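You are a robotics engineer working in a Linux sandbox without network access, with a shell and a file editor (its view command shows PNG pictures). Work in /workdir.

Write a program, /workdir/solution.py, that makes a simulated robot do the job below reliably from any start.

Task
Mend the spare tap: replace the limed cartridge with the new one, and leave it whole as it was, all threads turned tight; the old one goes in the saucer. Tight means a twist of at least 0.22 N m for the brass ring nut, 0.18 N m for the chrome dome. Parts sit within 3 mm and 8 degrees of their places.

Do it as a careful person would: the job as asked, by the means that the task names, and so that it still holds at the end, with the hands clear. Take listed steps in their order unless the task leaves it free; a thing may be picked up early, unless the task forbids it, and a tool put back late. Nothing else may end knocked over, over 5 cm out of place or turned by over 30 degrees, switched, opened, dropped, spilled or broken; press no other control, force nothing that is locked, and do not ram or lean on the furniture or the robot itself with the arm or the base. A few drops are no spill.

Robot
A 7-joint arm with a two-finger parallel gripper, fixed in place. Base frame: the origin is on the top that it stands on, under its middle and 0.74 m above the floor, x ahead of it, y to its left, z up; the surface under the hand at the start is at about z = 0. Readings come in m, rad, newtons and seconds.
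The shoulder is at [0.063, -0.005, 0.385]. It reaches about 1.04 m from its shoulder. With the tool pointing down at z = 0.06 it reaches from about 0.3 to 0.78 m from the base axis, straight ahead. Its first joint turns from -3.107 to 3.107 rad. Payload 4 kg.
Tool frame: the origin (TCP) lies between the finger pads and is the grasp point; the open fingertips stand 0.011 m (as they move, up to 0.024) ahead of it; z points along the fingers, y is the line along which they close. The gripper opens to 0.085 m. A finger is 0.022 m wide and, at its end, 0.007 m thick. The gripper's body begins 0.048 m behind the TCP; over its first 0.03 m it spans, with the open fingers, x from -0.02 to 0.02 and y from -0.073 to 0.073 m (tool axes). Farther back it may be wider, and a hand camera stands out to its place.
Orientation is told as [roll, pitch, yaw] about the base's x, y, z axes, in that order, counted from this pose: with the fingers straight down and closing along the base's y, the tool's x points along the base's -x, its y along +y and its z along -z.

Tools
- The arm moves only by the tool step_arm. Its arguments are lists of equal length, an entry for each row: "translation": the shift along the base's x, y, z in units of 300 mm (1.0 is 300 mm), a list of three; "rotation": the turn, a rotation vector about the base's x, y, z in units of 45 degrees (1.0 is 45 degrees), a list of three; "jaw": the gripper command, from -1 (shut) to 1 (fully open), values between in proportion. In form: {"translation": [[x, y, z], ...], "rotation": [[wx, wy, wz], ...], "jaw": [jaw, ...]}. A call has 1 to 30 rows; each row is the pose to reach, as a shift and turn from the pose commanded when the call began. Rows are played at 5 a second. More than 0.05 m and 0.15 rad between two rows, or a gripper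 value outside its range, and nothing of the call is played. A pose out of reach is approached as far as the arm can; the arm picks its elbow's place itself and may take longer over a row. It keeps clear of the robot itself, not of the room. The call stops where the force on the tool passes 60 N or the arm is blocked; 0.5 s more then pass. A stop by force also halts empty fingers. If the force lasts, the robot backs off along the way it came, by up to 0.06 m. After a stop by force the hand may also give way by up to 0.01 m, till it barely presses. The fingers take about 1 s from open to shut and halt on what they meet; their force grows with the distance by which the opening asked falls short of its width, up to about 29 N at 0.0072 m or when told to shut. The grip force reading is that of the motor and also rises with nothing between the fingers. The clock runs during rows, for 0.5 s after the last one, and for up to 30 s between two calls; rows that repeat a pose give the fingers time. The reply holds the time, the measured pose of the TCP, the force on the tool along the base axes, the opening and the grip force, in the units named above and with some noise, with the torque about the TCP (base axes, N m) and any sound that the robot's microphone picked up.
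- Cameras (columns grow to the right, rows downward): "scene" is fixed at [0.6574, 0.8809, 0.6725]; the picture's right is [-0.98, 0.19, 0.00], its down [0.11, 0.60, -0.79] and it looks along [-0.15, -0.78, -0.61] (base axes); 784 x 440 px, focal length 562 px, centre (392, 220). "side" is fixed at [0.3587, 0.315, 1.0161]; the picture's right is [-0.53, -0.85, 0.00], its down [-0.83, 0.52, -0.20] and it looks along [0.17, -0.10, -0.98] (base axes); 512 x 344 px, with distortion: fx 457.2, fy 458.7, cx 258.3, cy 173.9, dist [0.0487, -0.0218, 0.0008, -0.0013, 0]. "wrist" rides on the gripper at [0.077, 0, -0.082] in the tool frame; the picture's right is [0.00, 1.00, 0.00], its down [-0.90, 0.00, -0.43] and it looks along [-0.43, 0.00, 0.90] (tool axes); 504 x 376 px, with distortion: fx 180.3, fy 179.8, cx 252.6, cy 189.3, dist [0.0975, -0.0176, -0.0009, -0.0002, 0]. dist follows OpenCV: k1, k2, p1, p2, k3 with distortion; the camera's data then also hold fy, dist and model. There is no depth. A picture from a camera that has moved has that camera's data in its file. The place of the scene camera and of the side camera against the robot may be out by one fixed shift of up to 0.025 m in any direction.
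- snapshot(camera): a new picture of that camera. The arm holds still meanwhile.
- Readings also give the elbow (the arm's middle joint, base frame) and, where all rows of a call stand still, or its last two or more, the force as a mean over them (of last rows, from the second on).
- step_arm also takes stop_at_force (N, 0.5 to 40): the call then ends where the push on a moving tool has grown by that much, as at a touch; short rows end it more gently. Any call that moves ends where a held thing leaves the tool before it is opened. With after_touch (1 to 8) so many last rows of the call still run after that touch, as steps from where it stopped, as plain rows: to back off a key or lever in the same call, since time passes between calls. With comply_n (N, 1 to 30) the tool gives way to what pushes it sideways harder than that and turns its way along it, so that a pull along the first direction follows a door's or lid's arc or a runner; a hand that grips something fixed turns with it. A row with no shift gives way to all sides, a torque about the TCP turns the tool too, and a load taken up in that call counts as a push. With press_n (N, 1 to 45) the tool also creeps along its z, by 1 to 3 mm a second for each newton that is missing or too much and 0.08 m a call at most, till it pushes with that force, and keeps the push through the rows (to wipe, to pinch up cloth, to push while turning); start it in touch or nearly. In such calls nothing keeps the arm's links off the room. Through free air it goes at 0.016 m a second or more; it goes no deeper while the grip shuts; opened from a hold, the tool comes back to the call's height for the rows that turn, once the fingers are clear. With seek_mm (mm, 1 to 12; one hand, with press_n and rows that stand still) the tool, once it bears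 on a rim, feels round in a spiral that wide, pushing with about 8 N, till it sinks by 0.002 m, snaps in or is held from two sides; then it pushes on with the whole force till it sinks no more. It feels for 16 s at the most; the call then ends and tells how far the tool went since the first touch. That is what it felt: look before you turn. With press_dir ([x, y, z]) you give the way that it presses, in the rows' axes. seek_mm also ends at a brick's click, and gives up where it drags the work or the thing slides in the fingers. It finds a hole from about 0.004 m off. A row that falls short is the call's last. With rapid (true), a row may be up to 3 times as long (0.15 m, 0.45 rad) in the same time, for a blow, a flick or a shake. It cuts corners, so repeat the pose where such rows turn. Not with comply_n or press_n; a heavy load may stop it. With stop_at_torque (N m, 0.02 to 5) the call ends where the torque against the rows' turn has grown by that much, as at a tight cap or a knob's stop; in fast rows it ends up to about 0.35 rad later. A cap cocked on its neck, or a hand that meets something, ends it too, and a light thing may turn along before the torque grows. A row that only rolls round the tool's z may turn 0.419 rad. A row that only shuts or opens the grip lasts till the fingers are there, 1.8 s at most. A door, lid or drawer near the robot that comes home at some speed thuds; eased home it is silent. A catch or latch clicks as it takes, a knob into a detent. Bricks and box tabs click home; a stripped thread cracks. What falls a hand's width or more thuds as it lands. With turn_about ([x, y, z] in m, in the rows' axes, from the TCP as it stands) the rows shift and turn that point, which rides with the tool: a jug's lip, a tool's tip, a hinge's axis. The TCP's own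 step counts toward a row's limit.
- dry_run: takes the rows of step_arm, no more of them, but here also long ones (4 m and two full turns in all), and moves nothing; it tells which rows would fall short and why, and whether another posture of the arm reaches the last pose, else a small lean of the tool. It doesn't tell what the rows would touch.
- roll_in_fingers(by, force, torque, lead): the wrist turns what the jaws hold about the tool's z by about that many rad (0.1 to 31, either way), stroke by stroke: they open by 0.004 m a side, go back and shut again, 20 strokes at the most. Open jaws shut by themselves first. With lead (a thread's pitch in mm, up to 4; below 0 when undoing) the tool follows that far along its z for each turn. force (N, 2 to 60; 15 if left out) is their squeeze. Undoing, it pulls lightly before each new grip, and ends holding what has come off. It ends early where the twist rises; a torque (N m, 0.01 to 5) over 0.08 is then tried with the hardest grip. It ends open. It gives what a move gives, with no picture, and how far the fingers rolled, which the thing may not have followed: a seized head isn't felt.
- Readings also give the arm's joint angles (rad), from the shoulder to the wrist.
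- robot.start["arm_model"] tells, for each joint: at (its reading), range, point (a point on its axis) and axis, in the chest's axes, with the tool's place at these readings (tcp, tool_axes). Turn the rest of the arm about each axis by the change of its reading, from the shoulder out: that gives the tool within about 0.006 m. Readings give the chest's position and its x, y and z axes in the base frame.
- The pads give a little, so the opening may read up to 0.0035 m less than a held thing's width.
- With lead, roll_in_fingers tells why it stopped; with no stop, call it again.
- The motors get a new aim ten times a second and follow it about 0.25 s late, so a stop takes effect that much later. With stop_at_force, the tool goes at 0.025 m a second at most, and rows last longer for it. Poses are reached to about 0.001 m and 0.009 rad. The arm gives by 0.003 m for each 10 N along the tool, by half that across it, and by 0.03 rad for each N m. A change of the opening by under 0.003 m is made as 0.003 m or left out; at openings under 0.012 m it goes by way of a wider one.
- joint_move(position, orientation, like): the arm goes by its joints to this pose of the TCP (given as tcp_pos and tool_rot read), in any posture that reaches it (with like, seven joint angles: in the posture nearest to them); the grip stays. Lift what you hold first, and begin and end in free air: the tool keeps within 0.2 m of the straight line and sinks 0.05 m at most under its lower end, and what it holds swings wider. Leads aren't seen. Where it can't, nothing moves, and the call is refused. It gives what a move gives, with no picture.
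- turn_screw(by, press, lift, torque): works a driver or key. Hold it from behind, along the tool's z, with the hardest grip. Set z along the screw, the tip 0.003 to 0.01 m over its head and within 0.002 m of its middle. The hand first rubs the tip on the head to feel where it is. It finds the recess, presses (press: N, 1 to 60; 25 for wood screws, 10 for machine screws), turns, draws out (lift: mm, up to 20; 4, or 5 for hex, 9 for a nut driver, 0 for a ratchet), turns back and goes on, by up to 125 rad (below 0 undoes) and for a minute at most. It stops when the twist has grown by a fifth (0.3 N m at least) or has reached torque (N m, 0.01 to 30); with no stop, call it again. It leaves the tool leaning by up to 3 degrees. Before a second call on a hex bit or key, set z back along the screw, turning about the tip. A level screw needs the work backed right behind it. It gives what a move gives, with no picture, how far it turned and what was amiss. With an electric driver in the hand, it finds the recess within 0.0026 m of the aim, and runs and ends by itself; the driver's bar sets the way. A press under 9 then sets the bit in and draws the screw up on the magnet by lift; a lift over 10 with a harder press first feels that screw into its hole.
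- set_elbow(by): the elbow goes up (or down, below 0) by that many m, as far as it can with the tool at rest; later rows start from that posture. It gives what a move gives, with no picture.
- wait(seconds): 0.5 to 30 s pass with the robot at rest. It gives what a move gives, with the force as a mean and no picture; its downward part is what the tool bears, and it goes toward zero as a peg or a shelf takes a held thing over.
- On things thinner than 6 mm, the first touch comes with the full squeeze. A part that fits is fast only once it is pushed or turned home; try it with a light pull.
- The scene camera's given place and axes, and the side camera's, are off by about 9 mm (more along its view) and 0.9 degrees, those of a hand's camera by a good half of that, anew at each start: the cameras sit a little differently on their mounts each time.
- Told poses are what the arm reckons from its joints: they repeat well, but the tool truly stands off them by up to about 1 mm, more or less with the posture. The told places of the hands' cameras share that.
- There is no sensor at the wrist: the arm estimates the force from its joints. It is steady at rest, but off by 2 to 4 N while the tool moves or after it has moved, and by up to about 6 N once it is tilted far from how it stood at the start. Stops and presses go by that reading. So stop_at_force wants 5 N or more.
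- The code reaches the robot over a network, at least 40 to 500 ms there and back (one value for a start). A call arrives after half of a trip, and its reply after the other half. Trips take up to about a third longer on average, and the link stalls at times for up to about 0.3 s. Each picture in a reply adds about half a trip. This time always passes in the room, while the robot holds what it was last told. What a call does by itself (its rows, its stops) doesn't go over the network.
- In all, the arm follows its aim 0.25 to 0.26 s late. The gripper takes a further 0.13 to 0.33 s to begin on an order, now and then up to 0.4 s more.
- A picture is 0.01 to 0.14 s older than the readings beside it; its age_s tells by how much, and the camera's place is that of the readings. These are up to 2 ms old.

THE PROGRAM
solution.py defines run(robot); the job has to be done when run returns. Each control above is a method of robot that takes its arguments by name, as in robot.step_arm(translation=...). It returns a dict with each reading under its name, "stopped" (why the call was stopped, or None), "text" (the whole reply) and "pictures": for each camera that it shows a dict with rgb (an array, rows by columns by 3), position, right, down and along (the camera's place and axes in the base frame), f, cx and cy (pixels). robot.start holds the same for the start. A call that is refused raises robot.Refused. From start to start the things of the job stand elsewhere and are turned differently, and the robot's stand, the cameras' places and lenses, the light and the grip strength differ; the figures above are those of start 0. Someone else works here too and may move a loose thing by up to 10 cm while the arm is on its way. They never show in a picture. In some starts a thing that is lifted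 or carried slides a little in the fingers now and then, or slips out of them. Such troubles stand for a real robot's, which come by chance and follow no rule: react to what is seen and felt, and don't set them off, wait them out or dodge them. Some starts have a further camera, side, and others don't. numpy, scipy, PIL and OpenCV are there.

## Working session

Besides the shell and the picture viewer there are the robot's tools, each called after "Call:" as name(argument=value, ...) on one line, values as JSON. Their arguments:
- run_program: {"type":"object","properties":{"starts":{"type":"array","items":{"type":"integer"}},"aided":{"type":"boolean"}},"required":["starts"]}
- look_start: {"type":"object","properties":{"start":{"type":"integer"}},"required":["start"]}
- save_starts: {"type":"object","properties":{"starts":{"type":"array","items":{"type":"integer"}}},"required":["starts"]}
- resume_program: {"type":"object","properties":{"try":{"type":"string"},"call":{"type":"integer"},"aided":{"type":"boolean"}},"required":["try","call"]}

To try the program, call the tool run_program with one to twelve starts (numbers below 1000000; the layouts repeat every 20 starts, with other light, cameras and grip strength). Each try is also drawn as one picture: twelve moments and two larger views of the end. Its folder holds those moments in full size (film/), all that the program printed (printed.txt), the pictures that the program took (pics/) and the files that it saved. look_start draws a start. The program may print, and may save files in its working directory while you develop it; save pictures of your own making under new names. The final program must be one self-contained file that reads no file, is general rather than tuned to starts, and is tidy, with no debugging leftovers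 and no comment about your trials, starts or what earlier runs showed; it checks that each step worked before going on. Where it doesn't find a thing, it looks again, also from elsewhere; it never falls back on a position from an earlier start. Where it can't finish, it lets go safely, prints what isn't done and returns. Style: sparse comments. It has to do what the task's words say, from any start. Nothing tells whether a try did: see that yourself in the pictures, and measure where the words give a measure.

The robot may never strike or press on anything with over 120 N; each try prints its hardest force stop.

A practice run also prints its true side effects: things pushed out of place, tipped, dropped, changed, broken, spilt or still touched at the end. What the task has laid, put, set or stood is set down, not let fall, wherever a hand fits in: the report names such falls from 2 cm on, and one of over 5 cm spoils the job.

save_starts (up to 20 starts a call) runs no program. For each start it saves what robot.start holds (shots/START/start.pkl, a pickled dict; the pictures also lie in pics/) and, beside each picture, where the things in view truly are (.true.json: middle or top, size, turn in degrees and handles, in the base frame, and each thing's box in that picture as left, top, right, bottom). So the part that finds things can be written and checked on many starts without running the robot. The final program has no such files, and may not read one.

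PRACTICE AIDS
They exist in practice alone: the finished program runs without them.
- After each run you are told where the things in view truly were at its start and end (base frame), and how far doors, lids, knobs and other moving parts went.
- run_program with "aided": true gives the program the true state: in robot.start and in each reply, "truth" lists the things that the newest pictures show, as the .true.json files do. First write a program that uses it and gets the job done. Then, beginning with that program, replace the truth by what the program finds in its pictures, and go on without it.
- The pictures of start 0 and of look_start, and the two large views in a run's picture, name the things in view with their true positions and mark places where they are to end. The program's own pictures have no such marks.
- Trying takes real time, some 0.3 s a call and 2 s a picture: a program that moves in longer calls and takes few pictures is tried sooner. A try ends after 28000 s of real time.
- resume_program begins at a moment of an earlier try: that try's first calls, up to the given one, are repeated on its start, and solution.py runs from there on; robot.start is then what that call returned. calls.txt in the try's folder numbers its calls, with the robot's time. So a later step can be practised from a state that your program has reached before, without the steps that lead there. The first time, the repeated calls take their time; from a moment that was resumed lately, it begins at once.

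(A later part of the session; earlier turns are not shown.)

View /tmp/m_scene0.png

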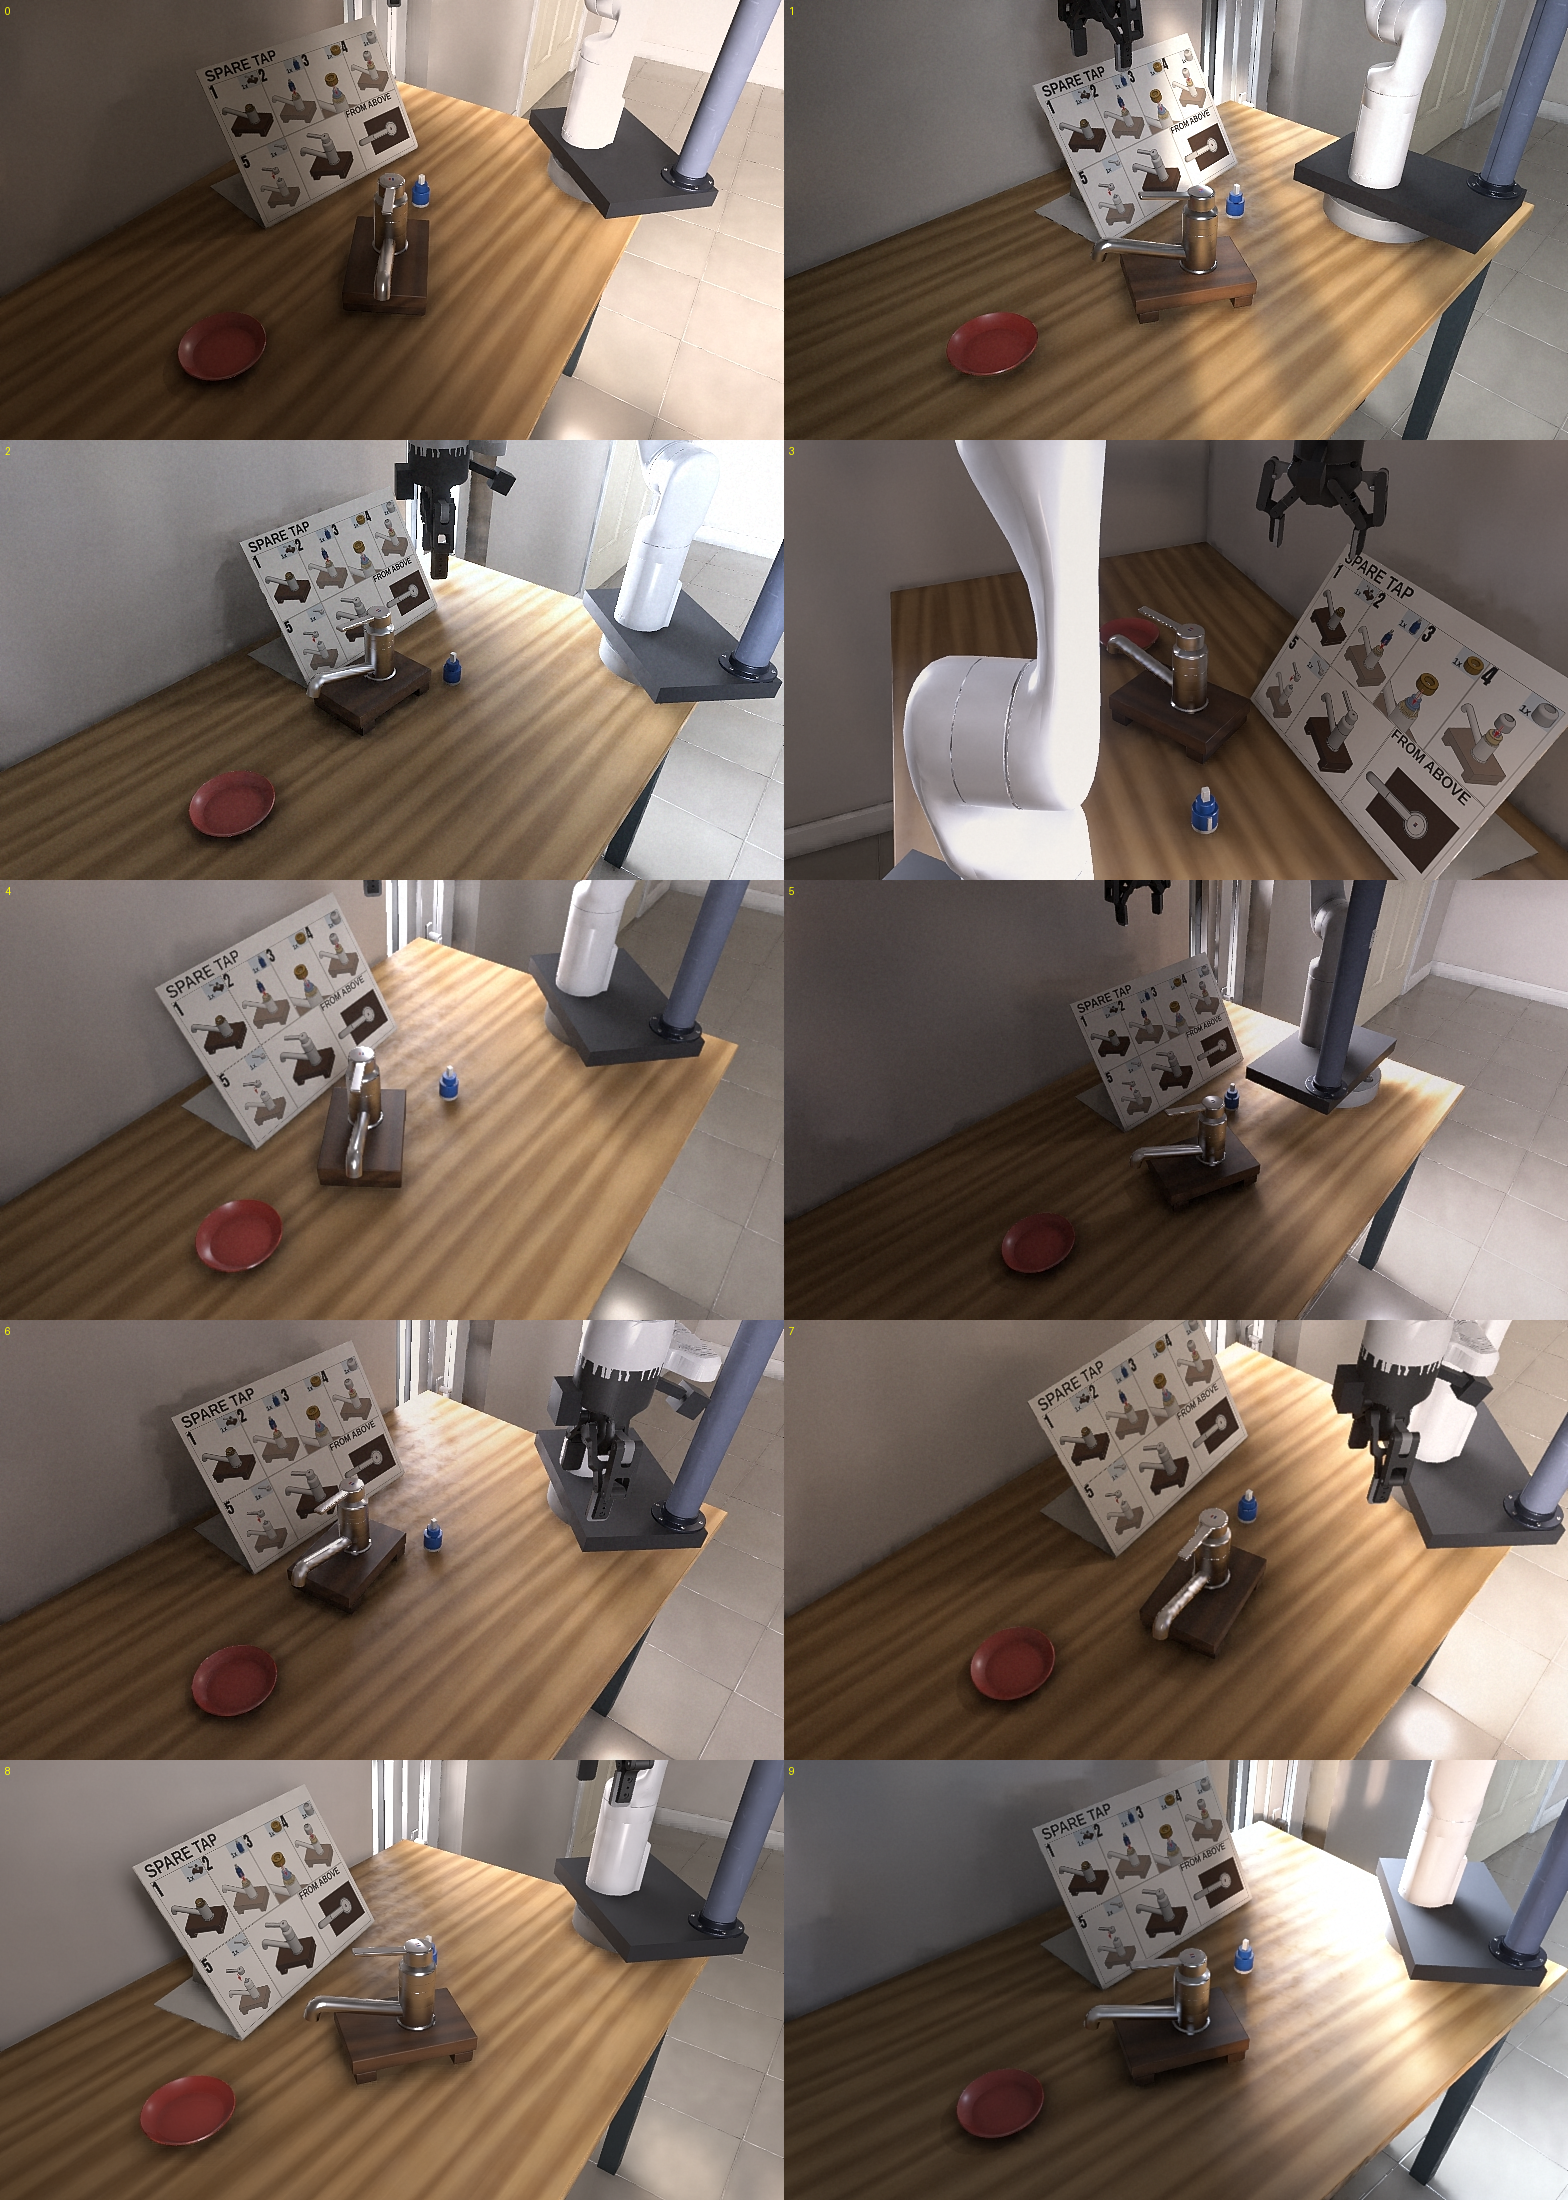

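View /tmp/m_wrist0.png

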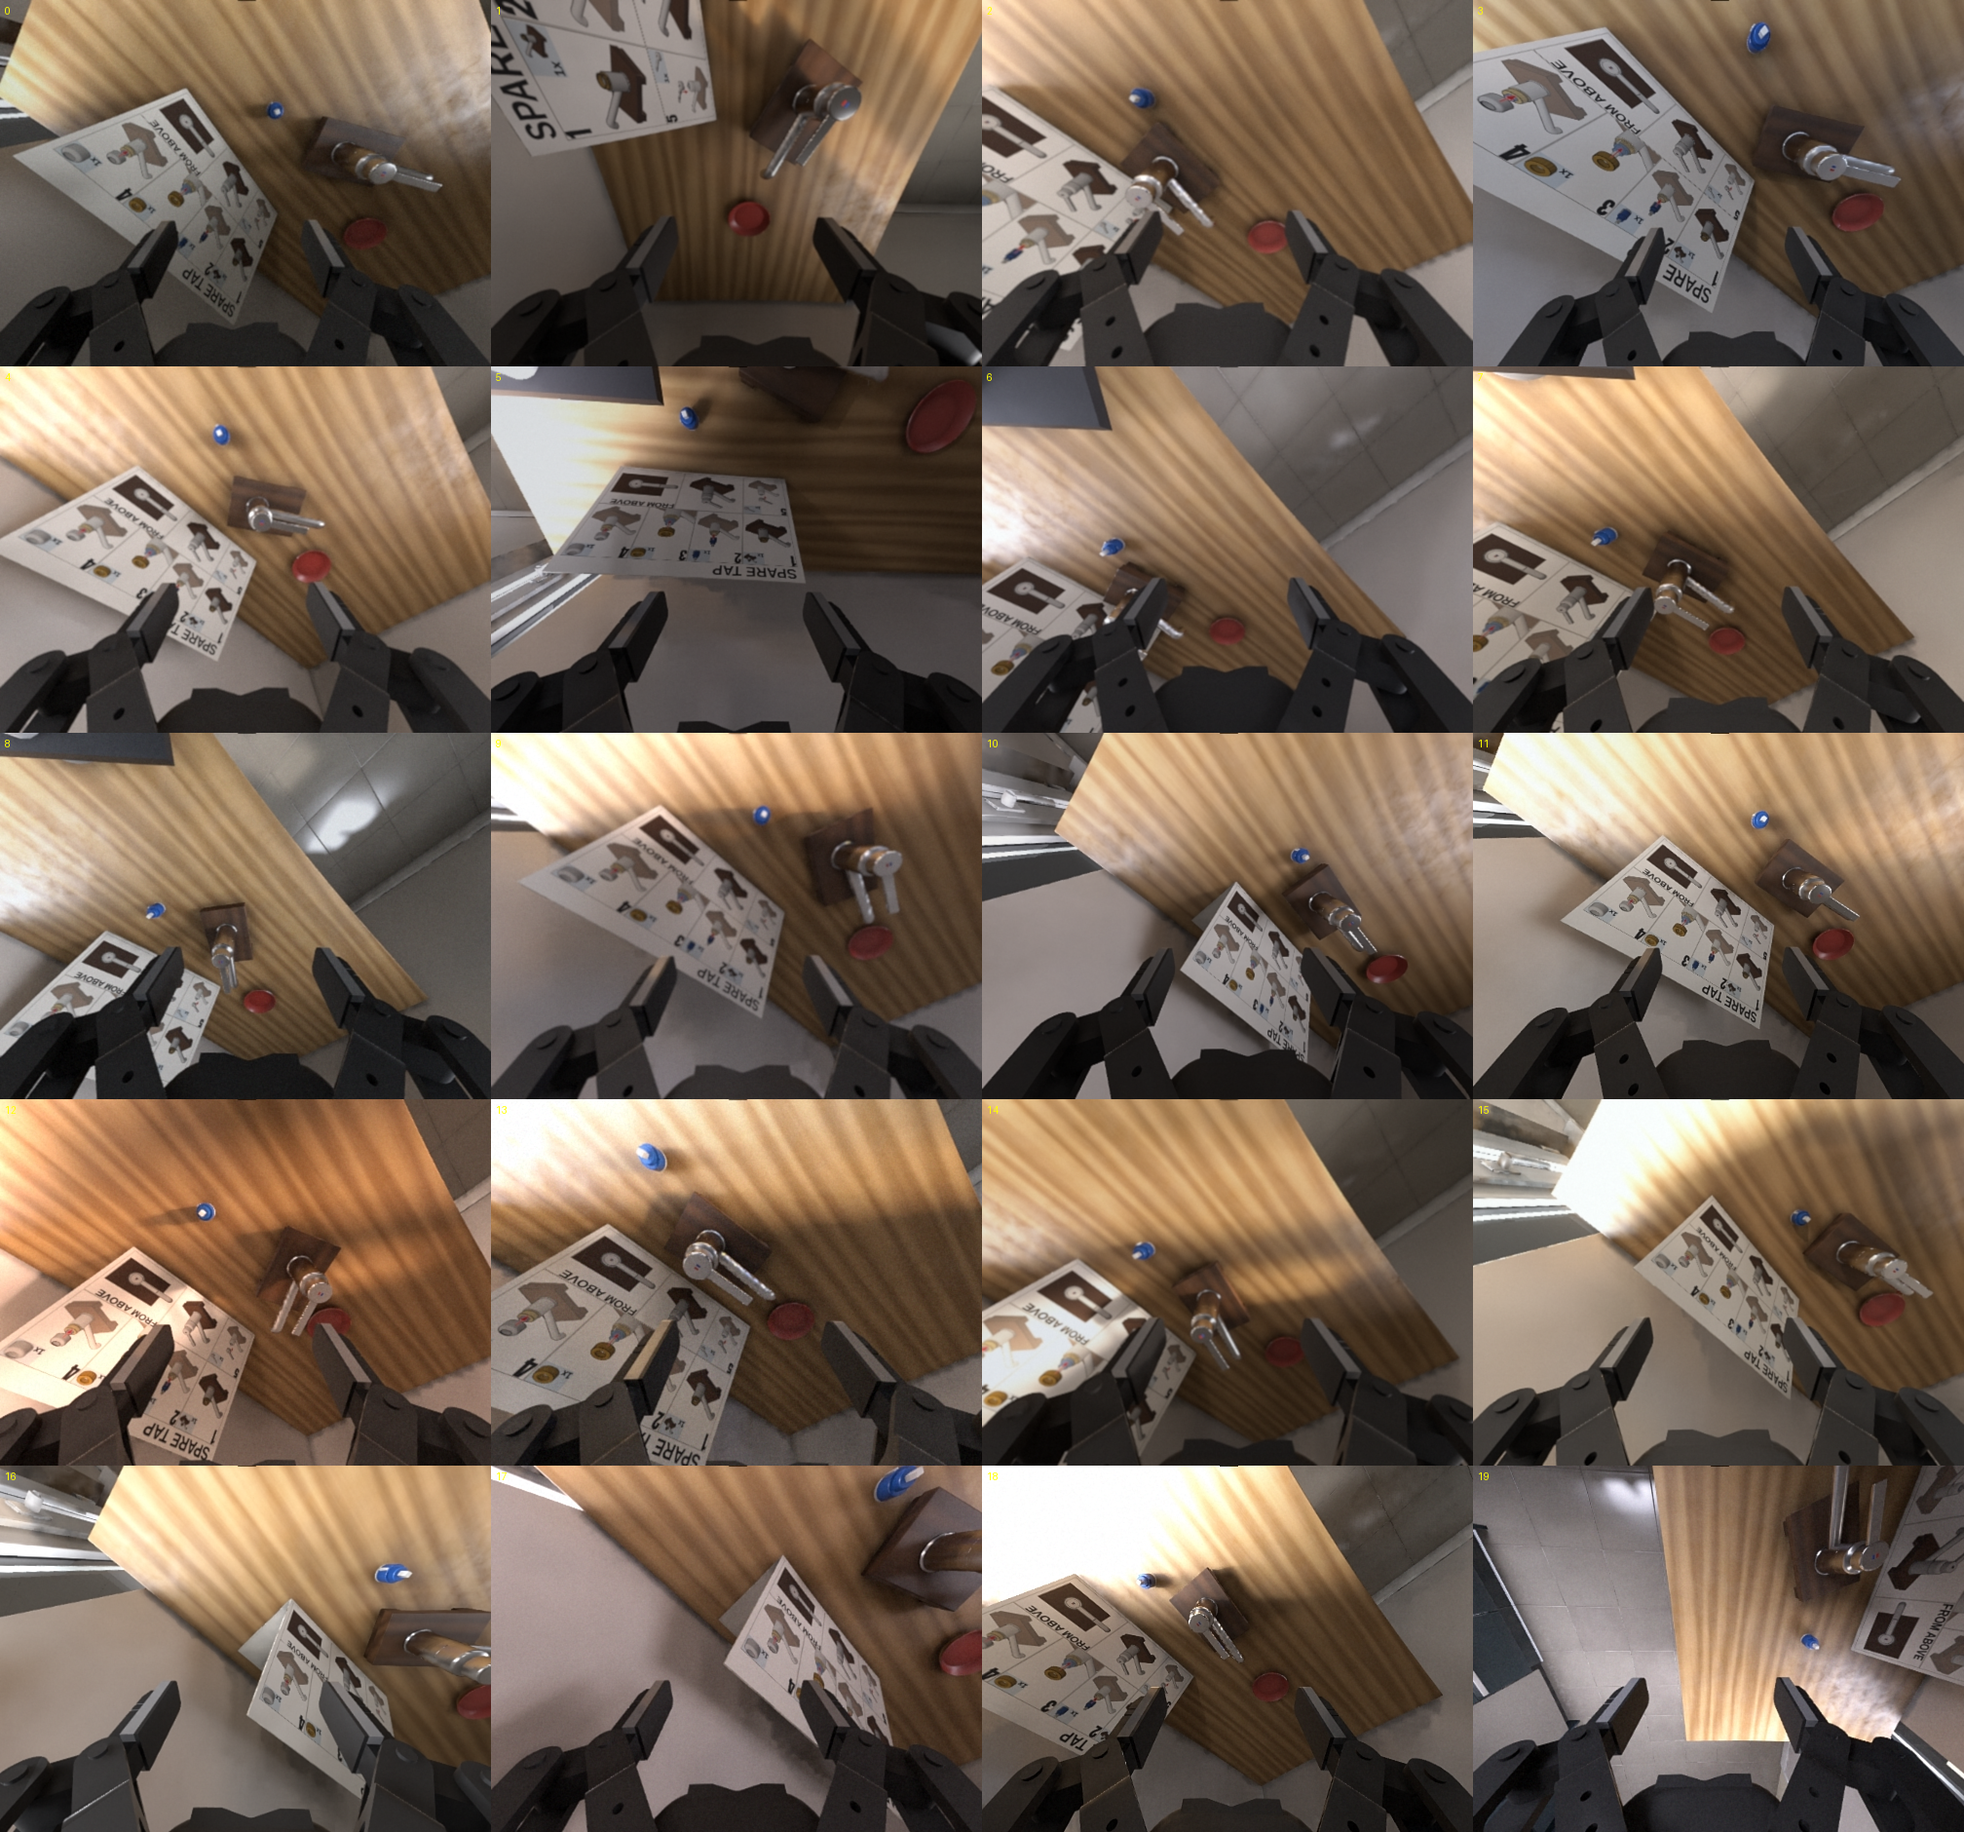

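View /tmp/m_scene1.png

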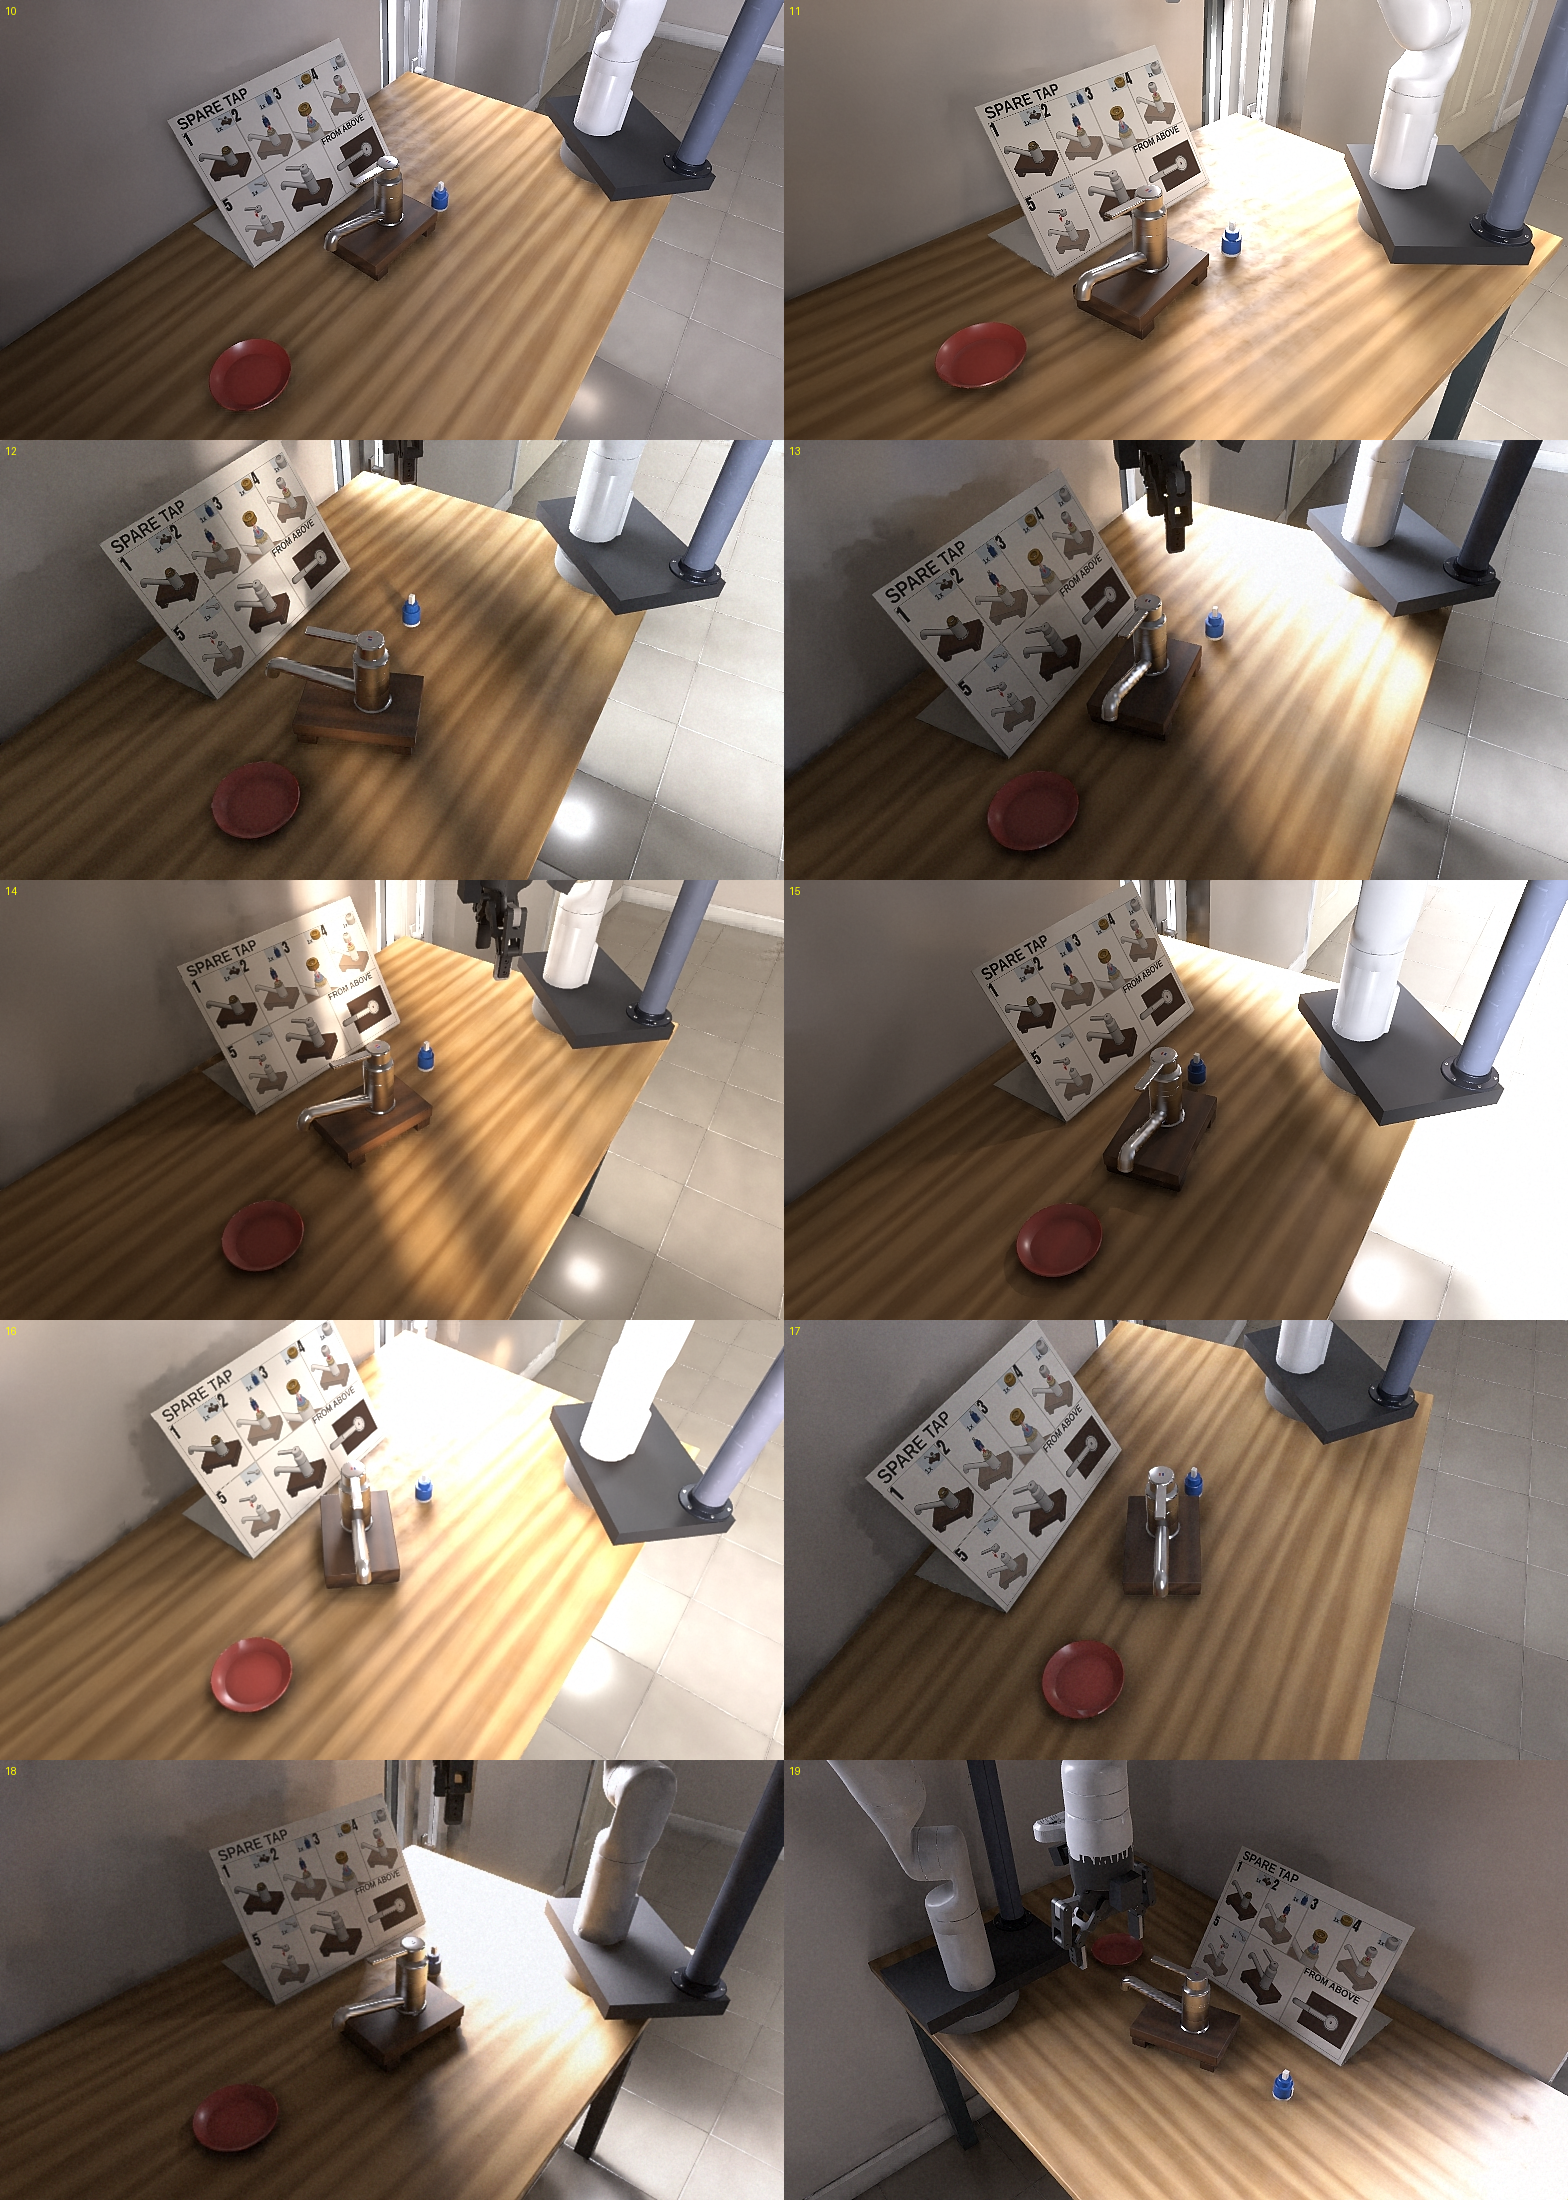

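```bash
cd /workdir; python3 -c "
import pickle, numpy as np
from scipy.spatial.transform import Rotation as R
np.set_printoptions(precision=4,suppress=True,linewidth=200)
for i in range(20):
    d=pickle.load(open('shots/%d/start.pkl'%i,'rb'))
    w=d['pictures']['wrist']
    Rt=R.from_euler('xyz',d['tool_rot']).as_matrix()@np.diag([-1,1,-1])
    print(i,d['tcp_pos'],d['tool_rot'],d['joint angles'],d['chest position'],list(d['pictures']))
    print('    cam',Rt.T@(w['position']-d['tcp_pos']),Rt.T@w['along'],Rt.T@w['right'],w['f'],w['fy'],w['cx'],w['cy'],w['dist'], 'scene',d['pictures']['scene']['position'], d['pictures']['scene']['f'], d['pictures']['scene'].get('dist'))
"
```

```text
0 [0.4587, -0.0459, 0.3897] [0.002, -0.002, -0.003] [0.511, 0.293, 0.836, 1.653, -0.227, 1.295, -2.78] [-0.0002, 0.0, 0.3847] ['scene', 'wrist', 'side']
    cam [ 0.078   0.0007 -0.0821] [-0.4303  0.0007  0.9028] [ 0.0009  1.     -0.0003] 180.3 179.8 252.6 189.3 [ 0.0975 -0.0176 -0.0009 -0.0002  0.    ] scene [0.6574 0.8809 0.6725] 562.3 None
1 [0.4923, -0.2302, 0.3661] [0.0, 0.0, 0.0] [-0.173, 0.483, 0.511, 1.4, -0.237, 1.318, -2.447] [0.0001, 0.0, 0.3849] ['scene', 'wrist', 'side']
    cam [ 0.0763 -0.001  -0.0822] [-0.4317  0.0001  0.902 ] [ 0.      1.     -0.0001] 180.3 179.8 252.6 189.3 [ 0.0975 -0.0176 -0.0009 -0.0002  0.    ] scene [1.0065 0.4112 0.6348] 604.4 None
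2 [0.505, 0.2095, 0.3461] [0.0, 0.0, 0.0] [0.065, 0.56, -0.627, 1.405, 0.33, 1.281, 2.429] [-0.0, 0.0001, 0.3849] ['scene', 'wrist', 'side']
    cam [ 0.0772 -0.0014 -0.0824] [-0.43    0.0006  0.9029] [-0.0017  1.     -0.0015] 180.3 179.8 252.6 189.3 [ 0.0975 -0.0176 -0.0009 -0.0002  0.    ] scene [0.605  0.9034 0.6726] 547.4 None
3 [0.534, -0.1013, 0.3456] [0.0, 0.0, 0.0] [0.305, 0.557, 0.855, 1.471, -0.426, 1.307, -2.557] [-0.0002, 0.0, 0.3846] ['scene', 'wrist', 'side']
    cam [ 0.0777  0.0004 -0.0819] [-0.43   -0.0003  0.9029] [0.0005 1.     0.0007] 180.3 179.8 252.6 189.3 [ 0.0975 -0.0176 -0.0009 -0.0002  0.    ] scene [-0.1618 -0.2236  0.645 ] 597.8 None
4 [0.4917, 0.2315, 0.4417] [0.0, 0.0, 0.0] [0.206, 0.478, -0.499, 1.178, 0.222, 1.538, 2.477] [-0.0, -0.0002, 0.385] ['scene', 'wrist', 'side']
    cam [ 0.0777 -0.0015 -0.0821] [-0.4307 -0.0015  0.9025] [-0.0017  1.      0.0009] 180.3 179.8 252.6 189.3 [ 0.0975 -0.0176 -0.0009 -0.0002  0.    ] scene [0.553  0.9708 0.7358] 587.1 None
5 [0.2969, 0.3575, 0.4425] [0.0, 0.0, 0.0] [0.962, 0.281, -0.028, 1.407, 0.007, 1.452, 2.152] [-0.0, -0.0001, 0.3849] ['scene', 'wrist', 'side']
    cam [ 0.0779 -0.0005 -0.082 ] [-0.4293 -0.0003  0.9031] [-0.0006  1.      0.    ] 180.3 179.8 252.6 189.3 [ 0.0975 -0.0176 -0.0009 -0.0002  0.    ] scene [-0.3991  1.0219  0.7263] 489.4 None
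6 [0.25, 0.4205, 0.3671] [0.002, 0.0, 0.002] [1.073, 0.398, -0.103, 1.485, 0.042, 1.257, 1.962] [-0.0, 0.0001, 0.3849] ['scene', 'wrist', 'side']
    cam [ 0.0768 -0.0011 -0.0822] [-0.4301 -0.0002  0.9028] [-0.0009  1.     -0.0002] 180.3 179.8 252.6 189.3 [ 0.0975 -0.0176 -0.0009 -0.0002  0.    ] scene [0.4878 0.9176 0.7491] 565.7 None
7 [0.3105, 0.3398, 0.3581] [0.002, -0.002, 0.0] [0.871, 0.318, -0.082, 1.637, 0.028, 1.187, 2.182] [-0.0, 0.0, 0.3846] ['scene', 'wrist', 'side']
    cam [ 0.0776 -0.0006 -0.0823] [-0.4281  0.0004  0.9038] [-0.0005  1.     -0.0006] 180.3 179.8 252.6 189.3 [ 0.0975 -0.0176 -0.0009 -0.0002  0.    ] scene [0.5316 0.8598 0.8241] 604.4 None
8 [0.296, 0.3514, 0.4187] [0.0, 0.0, 0.0] [0.939, 0.279, -0.051, 1.489, 0.014, 1.375, 2.15] [0.0, -0.0001, 0.3849] ['scene', 'wrist', 'side']
    cam [ 0.0777 -0.001  -0.0819] [-0.4303 -0.0017  0.9027] [-0.0018  1.      0.001 ] 180.3 179.8 252.6 189.3 [ 0.0975 -0.0176 -0.0009 -0.0002  0.    ] scene [0.6218 1.0096 0.66  ] 604.4 None
9 [0.5063, 0.0714, 0.4181] [0.0, 0.0, -0.002] [-0.482, 0.562, -1.115, 1.372, 0.501, 1.508, 2.543] [-0.0001, 0.0001, 0.3849] ['scene', 'wrist', 'side']
    cam [ 0.0779 -0.0002 -0.0819] [-0.4313 -0.0009  0.9022] [0.0018 1.     0.0019] 180.3 179.8 252.6 189.3 [ 0.0975 -0.0176 -0.0009 -0.0002  0.    ] scene [0.4506 1.0078 0.7452] 604.4 None
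10 [0.4518, -0.0856, 0.4342] [0.0, 0.0, 0.0] [0.047, 0.218, 0.339, 1.529, -0.073, 1.407, -2.845] [0.0001, 0.0001, 0.3848] ['scene', 'wrist', 'side']
    cam [ 0.0757  0.0007 -0.082 ] [-0.4299 -0.0017  0.9029] [-0.0006  1.      0.0016] 180.3 179.8 252.6 189.3 [ 0.0975 -0.0176 -0.0009 -0.0002  0.    ] scene [0.6721 0.9197 0.765 ] 519.2 None
11 [0.46, -0.0017, 0.4275] [0.0, 0.0, -0.002] [2.229, -0.803, 1.346, 1.567, 0.791, 1.735, 2.328] [0.0, -0.0, 0.3847] ['scene', 'wrist', 'side']
    cam [ 0.0777  0.0005 -0.0821] [-0.4293  0.0009  0.9032] [0.0023 1.     0.    ] 180.3 179.8 252.6 189.3 [ 0.0975 -0.0176 -0.0009 -0.0002  0.    ] scene [0.4399 0.9556 0.6478] 604.4 None
12 [0.5047, 0.1584, 0.3788] [0.0, 0.0, 0.0] [-0.131, 0.524, -0.777, 1.403, 0.367, 1.361, 2.487] [-0.0001, -0.0002, 0.3848] ['scene', 'wrist', 'side']
    cam [ 0.078  -0.0003 -0.0818] [-0.4311  0.0009  0.9023] [ 0.0001  1.     -0.001 ] 180.3 179.8 252.6 189.3 [ 0.0975 -0.0176 -0.0009 -0.0002  0.    ] scene [0.6903 0.8755 0.7554] 570.6 None
13 [0.5421, 0.2529, 0.3421] [0.0, 0.0, 0.0] [0.208, 0.668, -0.532, 1.203, 0.328, 1.354, 2.428] [0.0, 0.0001, 0.3849] ['scene', 'wrist', 'side']
    cam [ 0.0777  0.0006 -0.082 ] [-0.4301 -0.0004  0.9027] [-0.0015  1.     -0.0003] 180.3 179.8 252.6 189.3 [ 0.0975 -0.0176 -0.0009 -0.0002  0.    ] scene [0.6942 0.8515 0.7029] 553.6 None
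14 [0.3655, 0.3477, 0.3622] [0.002, 0.0, 0.0] [0.761, 0.408, -0.127, 1.489, 0.052, 1.246, 2.248] [-0.0, 0.0, 0.3848] ['scene', 'wrist', 'side']
    cam [ 0.0773  0.0017 -0.0823] [-0.4307 -0.0012  0.9025] [-0.0018  1.      0.0005] 180.3 179.8 252.6 189.3 [ 0.0975 -0.0176 -0.0009 -0.0002  0.    ] scene [0.6067 0.9799 0.7296] 519.6 None
15 [0.3842, -0.253, 0.4377] [0.0, -0.002, -0.002] [-0.415, 0.241, 0.33, 1.489, -0.079, 1.426, -2.396] [-0.0, 0.0, 0.385] ['scene', 'wrist', 'side']
    cam [ 0.0771 -0.0008 -0.0822] [-0.4312 -0.0013  0.9023] [0.0001 1.     0.0015] 180.3 179.8 252.6 189.3 [ 0.0975 -0.0176 -0.0009 -0.0002  0.    ] scene [0.5621 0.7681 0.7345] 567.8 None
16 [0.4543, -0.2985, 0.3675] [0.0, 0.0, 0.0] [-0.393, 0.483, 0.419, 1.377, -0.195, 1.319, -2.327] [-0.0, -0.0001, 0.3849] ['scene', 'wrist', 'side']
    cam [ 0.0779  0.001  -0.0825] [-0.4313  0.0012  0.9022] [ 0.0013  1.     -0.0007] 180.3 179.8 252.6 189.3 [ 0.0975 -0.0176 -0.0009 -0.0002  0.    ] scene [0.5855 0.7319 0.8271] 548.7 None
17 [0.5592, -0.0804, 0.3372] [0.0, 0.0, 0.0] [0.318, 0.609, 0.831, 1.408, -0.452, 1.321, -2.608] [-0.0001, 0.0, 0.3851] ['scene', 'wrist', 'side']
    cam [ 0.076  -0.001  -0.0821] [-0.4321 -0.0008  0.9018] [-0.0001  1.      0.0007] 180.3 179.8 252.6 189.3 [ 0.0975 -0.0176 -0.0009 -0.0002  0.    ] scene [0.6863 0.827  0.822 ] 546.6 None
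18 [0.4157, 0.1958, 0.4399] [0.0, 0.0, 0.0] [0.007, 0.293, -0.672, 1.471, 0.182, 1.44, 2.461] [0.0002, 0.0, 0.3848] ['scene', 'wrist', 'side']
    cam [ 0.0762  0.0014 -0.082 ] [-0.4318  0.0016  0.902 ] [ 0.0002  1.     -0.0017] 180.3 179.8 252.6 189.3 [ 0.0975 -0.0176 -0.0009 -0.0002  0.    ] scene [0.5516 0.8664 0.712 ] 559.8 None
19 [0.512, 0.0197, 0.4291] [0.0, -0.002, -0.002] [-0.618, 0.588, -1.194, 1.34, 0.543, 1.56, 2.627] [0.0001, -0.0001, 0.3849] ['scene', 'wrist', 'side']
    cam [ 0.0778  0.0005 -0.0822] [-0.4289  0.0005  0.9034] [0.0012 1.     0.0001] 180.3 179.8 252.6 189.3 [ 0.0975 -0.0176 -0.0009 -0.0002  0.    ] scene [ 1.0365 -0.3553  0.9298] 604.4 None
```

```bash
mkdir -p /workdir/dev; cd /workdir; cat > dev/lib0.py <<'EOF'
import numpy as np, pickle, cv2
from scipy.spatial.transform import Rotation as Rot
np.set_printoptions(precision=4, suppress=True, linewidth=200)
R0 = np.diag([-1., 1, -1])
def Rz(a): return Rot.from_rotvec([0, 0, a]).as_matrix()
def down(yaw, pitch=0.): return Rz(yaw) @ Rot.from_rotvec([0, pitch, 0]).as_matrix() @ R0
class Arm:
    def __init__(s, robot):
        s.r = robot; s.n = 0; s.truth = {}
        s.take(robot.start); s.cp, s.cR = s.p.copy(), s.R.copy(); s.jaw = 1. if s.gap > .08 else -1.
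    def take(s, o, name=None):
        s.o = o
        for t in o.get('truth', []) or []: s.truth[t['name']] = t
        if 'tcp_pos' in o:
            s.p = np.array(o['tcp_pos']); s.R = Rot.from_euler('xyz', o['tool_rot']).as_matrix() @ R0
            s.gap = o['finger_gap']; s.F = np.array(o['contact_force'])
        if name: print(name, '| t', o.get('time'), 'p', s.p, 'rot', o.get('tool_rot'), 'F', s.F, 'T', o.get('torque'), 'gap', s.gap, 'gf', o.get('gripper_force'), 'q', o.get('joint angles'), 'STOP', o.get('stopped'), list(o.get('pictures', {})))
        return o
    def sync(s): s.cp, s.cR = s.p.copy(), s.R.copy()
    def go(s, p=None, R=None, jaw=None, step=.04, rstep=.13, hold=1, name='go', **kw):
        p = s.cp if p is None else np.array(p, float); R = s.cR if R is None else R
        if jaw is not None: s.jaw = jaw
        while True:
            d = p - s.cp; w = Rot.from_matrix(R @ s.cR.T).as_rotvec()
            n = max(1, int(np.ceil(max(np.linalg.norm(d) / step, np.linalg.norm(w) / rstep))))
            m = min(n, 30 - hold)
            fr = [(i + 1) / n for i in range(m)] + ([1.] * hold if m == n else [])
            o = s.r.step_arm(translation=[list(d * f / .3) for f in fr], rotation=[list(w * f / (np.pi / 4)) for f in fr], jaw=[s.jaw] * len(fr), **kw)
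            s.take(o, name)
            if o['stopped'] or 'press_n' in kw or 'comply_n' in kw:
                s.sync(); return o
            s.cp = s.cp + d * fr[-1]; s.cR = Rot.from_rotvec(w * fr[-1]).as_matrix() @ s.cR
            if m == n: return o
    def snap(s, name, cam='wrist'):
        o = s.r.snapshot(camera=cam); s.take(o)
        pic = o['pictures'][cam]
        pickle.dump(dict(pic=pic, p=s.p, R=s.R, truth=dict(s.truth), gap=s.gap), open('%s.pkl' % name, 'wb'))
        return pic
EOF
cat dev/lib0.py > solution.py; cat >> solution.py <<'EOF'
def run(robot):
    a = Arm(robot)
    print(robot.start['truth'])
    T = a.truth
    c = np.array(T['chrome dome']['centre']); c[2] = 0
    n = np.array(T['new cartridge']['centre']); n[2] = 0
    yaw = np.radians(T['spare tap body']['yaw'] + 180)
    o = a.go(c + [0, 0, .32], down(yaw)); print(o['text'])
    a.snap('a0'); print(a.o['text']); print(a.o.keys())
    a.go(c + [0, 0, .24]); a.snap('a1')
    a.go(c + [0, 0, .21]); a.snap('a2')
    a.go(c + [0, 0, .24], down(yaw - np.pi / 2)); a.snap('a3')
    a.go(c + [0, 0, .21]); a.snap('a4')
    a.go(c + [0, 0, .3])
    a.go(n + [0, 0, .3], down(np.radians(30)))
    a.go(n + [0, 0, .1]); a.snap('b0')
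    a.go(n + [0, 0, .05]); a.snap('b1')
    a.go(n + [0, 0, .035]); a.snap('b2')
    a.go(jaw=-1, hold=5); print(a.o['text'])
    a.snap('b3')
    a.go(n + [0, 0, .3]); a.snap('b4')
    a.go(R=down(np.radians(90), -1.2)); a.snap('b5', 'scene')
    a.go(R=down(np.radians(90), -2.0)); a.snap('b6', 'scene')
    a.go(R=down(np.radians(30)))
    a.go(n + [0, 0, .05])
    a.go(n + [0, 0, .02], stop_at_force=6); print(a.o['text'])
    a.go(jaw=1, hold=4)
    a.go(n + [0, 0, .3])
EOF
```

```text
(no output)
```

Call:
run_program(starts=[0], aided=true)

```text
start 0: the program ran to its end; ended at 46 s after 31 calls; force stops 0; side effects: none; picture: runs/002_start0/film.png
truly, at the start (base frame, m): spare tap body middle [0.511, 0.238, 0.067], turned -106.0 degrees; new cartridge middle [0.401, 0.024, 0.033], turned -150.0 degrees; chrome dome middle [0.498, 0.193, 0.137], turned -106.0 degrees; chrome lever middle [0.508, 0.228, 0.173], turned -106.0 degrees; scrap top [0.772, 0.331, 0.005], turned -108.0 degrees; spare tap leaflet middle [0.585, -0.141, 0.133], turned -146.0 degrees
truly, at the end (base frame, m): spare tap body middle [0.511, 0.238, 0.067], turned -106.0 degrees; new cartridge middle [0.401, 0.025, 0.033], turned -156.0 degrees; chrome dome middle [0.498, 0.193, 0.137], turned -106.0 degrees; chrome lever middle [0.508, 0.228, 0.173], turned -106.0 degrees; scrap top [0.772, 0.331, 0.005], turned -108.0 degrees; spare tap leaflet middle [0.597, -0.167, 0.133], turned -140.0 degrees
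-1.278]
elbow: [0.3601, 0.196, 0.6048]
joints allow a turn about the tool's z of: [1.745, -6.283]
chest position: [-0.0002, 0.0, 0.3847]
chest axes: [[1.0, 0.0, 0.0], [0.0, 1.0, 0.0], [0.0, 0.0, 1.0]]
go | t 26.3 p [0.4009 0.0246 0.3001] rot [0.002, 0.0, 0.522] F [-0.8  0.7 -1.7] T [-0.28, 0.0, -0.19] gap 0.0349 gf 28.7 q [1.086, 0.499, 1.436, 2.023, -0.557, 1.115, -2.019] STOP None []
go | t 29.9 p [0.4013 0.0242 0.3   ] rot [0.009, -1.203, 1.555] F [-1.3 -0.3 -1. ] T [-0.25, -0.06, -0.37] gap 0.0349 gf 28.5 q [-0.33, 0.798, 0.496, 1.932, -0.956, 1.759, -0.171] STOP None []
go | t 32.5 p [0.4015 0.0239 0.2998] rot [-3.135, -1.145, -1.576] F [-0.3  1.1 -1.7] T [-0.21, -0.13, -0.21] gap 0.0349 gf 29.1 q [-0.796, 1.351, -0.206, 1.744, -0.878, 1.881, -0.182] STOP None []
go | t 37.4 p [0.4015 0.0245 0.3   ] rot [0.002, -0.004, 0.522] F [ 0.4  0.  -2. ] T [0.07, 0.22, 0.02] gap 0.0349 gf 28.9 q [0.536, 0.227, 0.567, 2.009, -0.154, 0.944, -2.51] STOP None []
go | t 39.7 p [0.3999 0.0247 0.05  ] rot [0.002, -0.002, 0.522] F [-1.3  0.1 -1.6] T [-0.29, 0.02, -0.13] gap 0.0349 gf 28.7 q [0.145, 0.819, 0.105, 2.22, -0.639, 0.131, -2.058] STOP None []
go | t 41.4 p [0.4016 0.0243 0.0348] rot [0.0, -0.002, 0.522] F [ 0.1  0.1 -0.7] T [-0.2, 0.03, -0.04] gap 0.0349 gf 28.6 q [0.117, 0.864, 0.068, 2.21, -0.651, 0.086, -2.044] STOP stopped in row 1: the force on the tool changed by as much as was asked; the commanded pose now lies on the row's line, as far along as the tool got []
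time: 41.4
tcp_pos: [0.4016, 0.0243, 0.0348]
tool_rot: [0.0, -0.002, 0.522]
contact_force: [0.1, 0.1, -0.7]
torque: [-0.2, 0.03, -0.04]
finger_gap: 0.0349
gripper_force: 28.6
joint angles: [0.117, 0.864, 0.068, 2.21, -0.651, 0.086, -2.044]
elbow: [0.3789, 0.0321, 0.6579]
joints allow a turn about the tool's z of: [1.745, -6.283]
chest position: [-0.0002, 0.0, 0.3847]
chest axes: [[1.0, 0.0, 0.0], [0.0, 1.0, 0.0], [0.0, 0.0, 1.0]]
hardest press of base, trunk or arm so far: 31 N
stopped in row 1: the force on the tool changed by as much as was asked; the commanded pose now lies on the row's line, as far along as the tool got
go | t 43.9 p [0.4012 0.0244 0.0347] rot [0.0, -0.002, 0.522] F [ 0.2 -0.1 -1.8] T [-0.16, 0.04, -0.06] gap 0.0853 gf 0.0 q [0.115, 0.864, 0.066, 2.211, -0.651, 0.084, -2.044] STOP None []
go | t 46.2 p [0.4001 0.024  0.3005] rot [0.002, -0.004, 0.522] F [-0.3 -0.9 -1.9] T [0.12, 0.09, 0.0] gap 0.0853 gf 0.1 q [0.592, 0.229, 0.637, 2.014, -0.171, 0.948, -2.485] STOP None []
```

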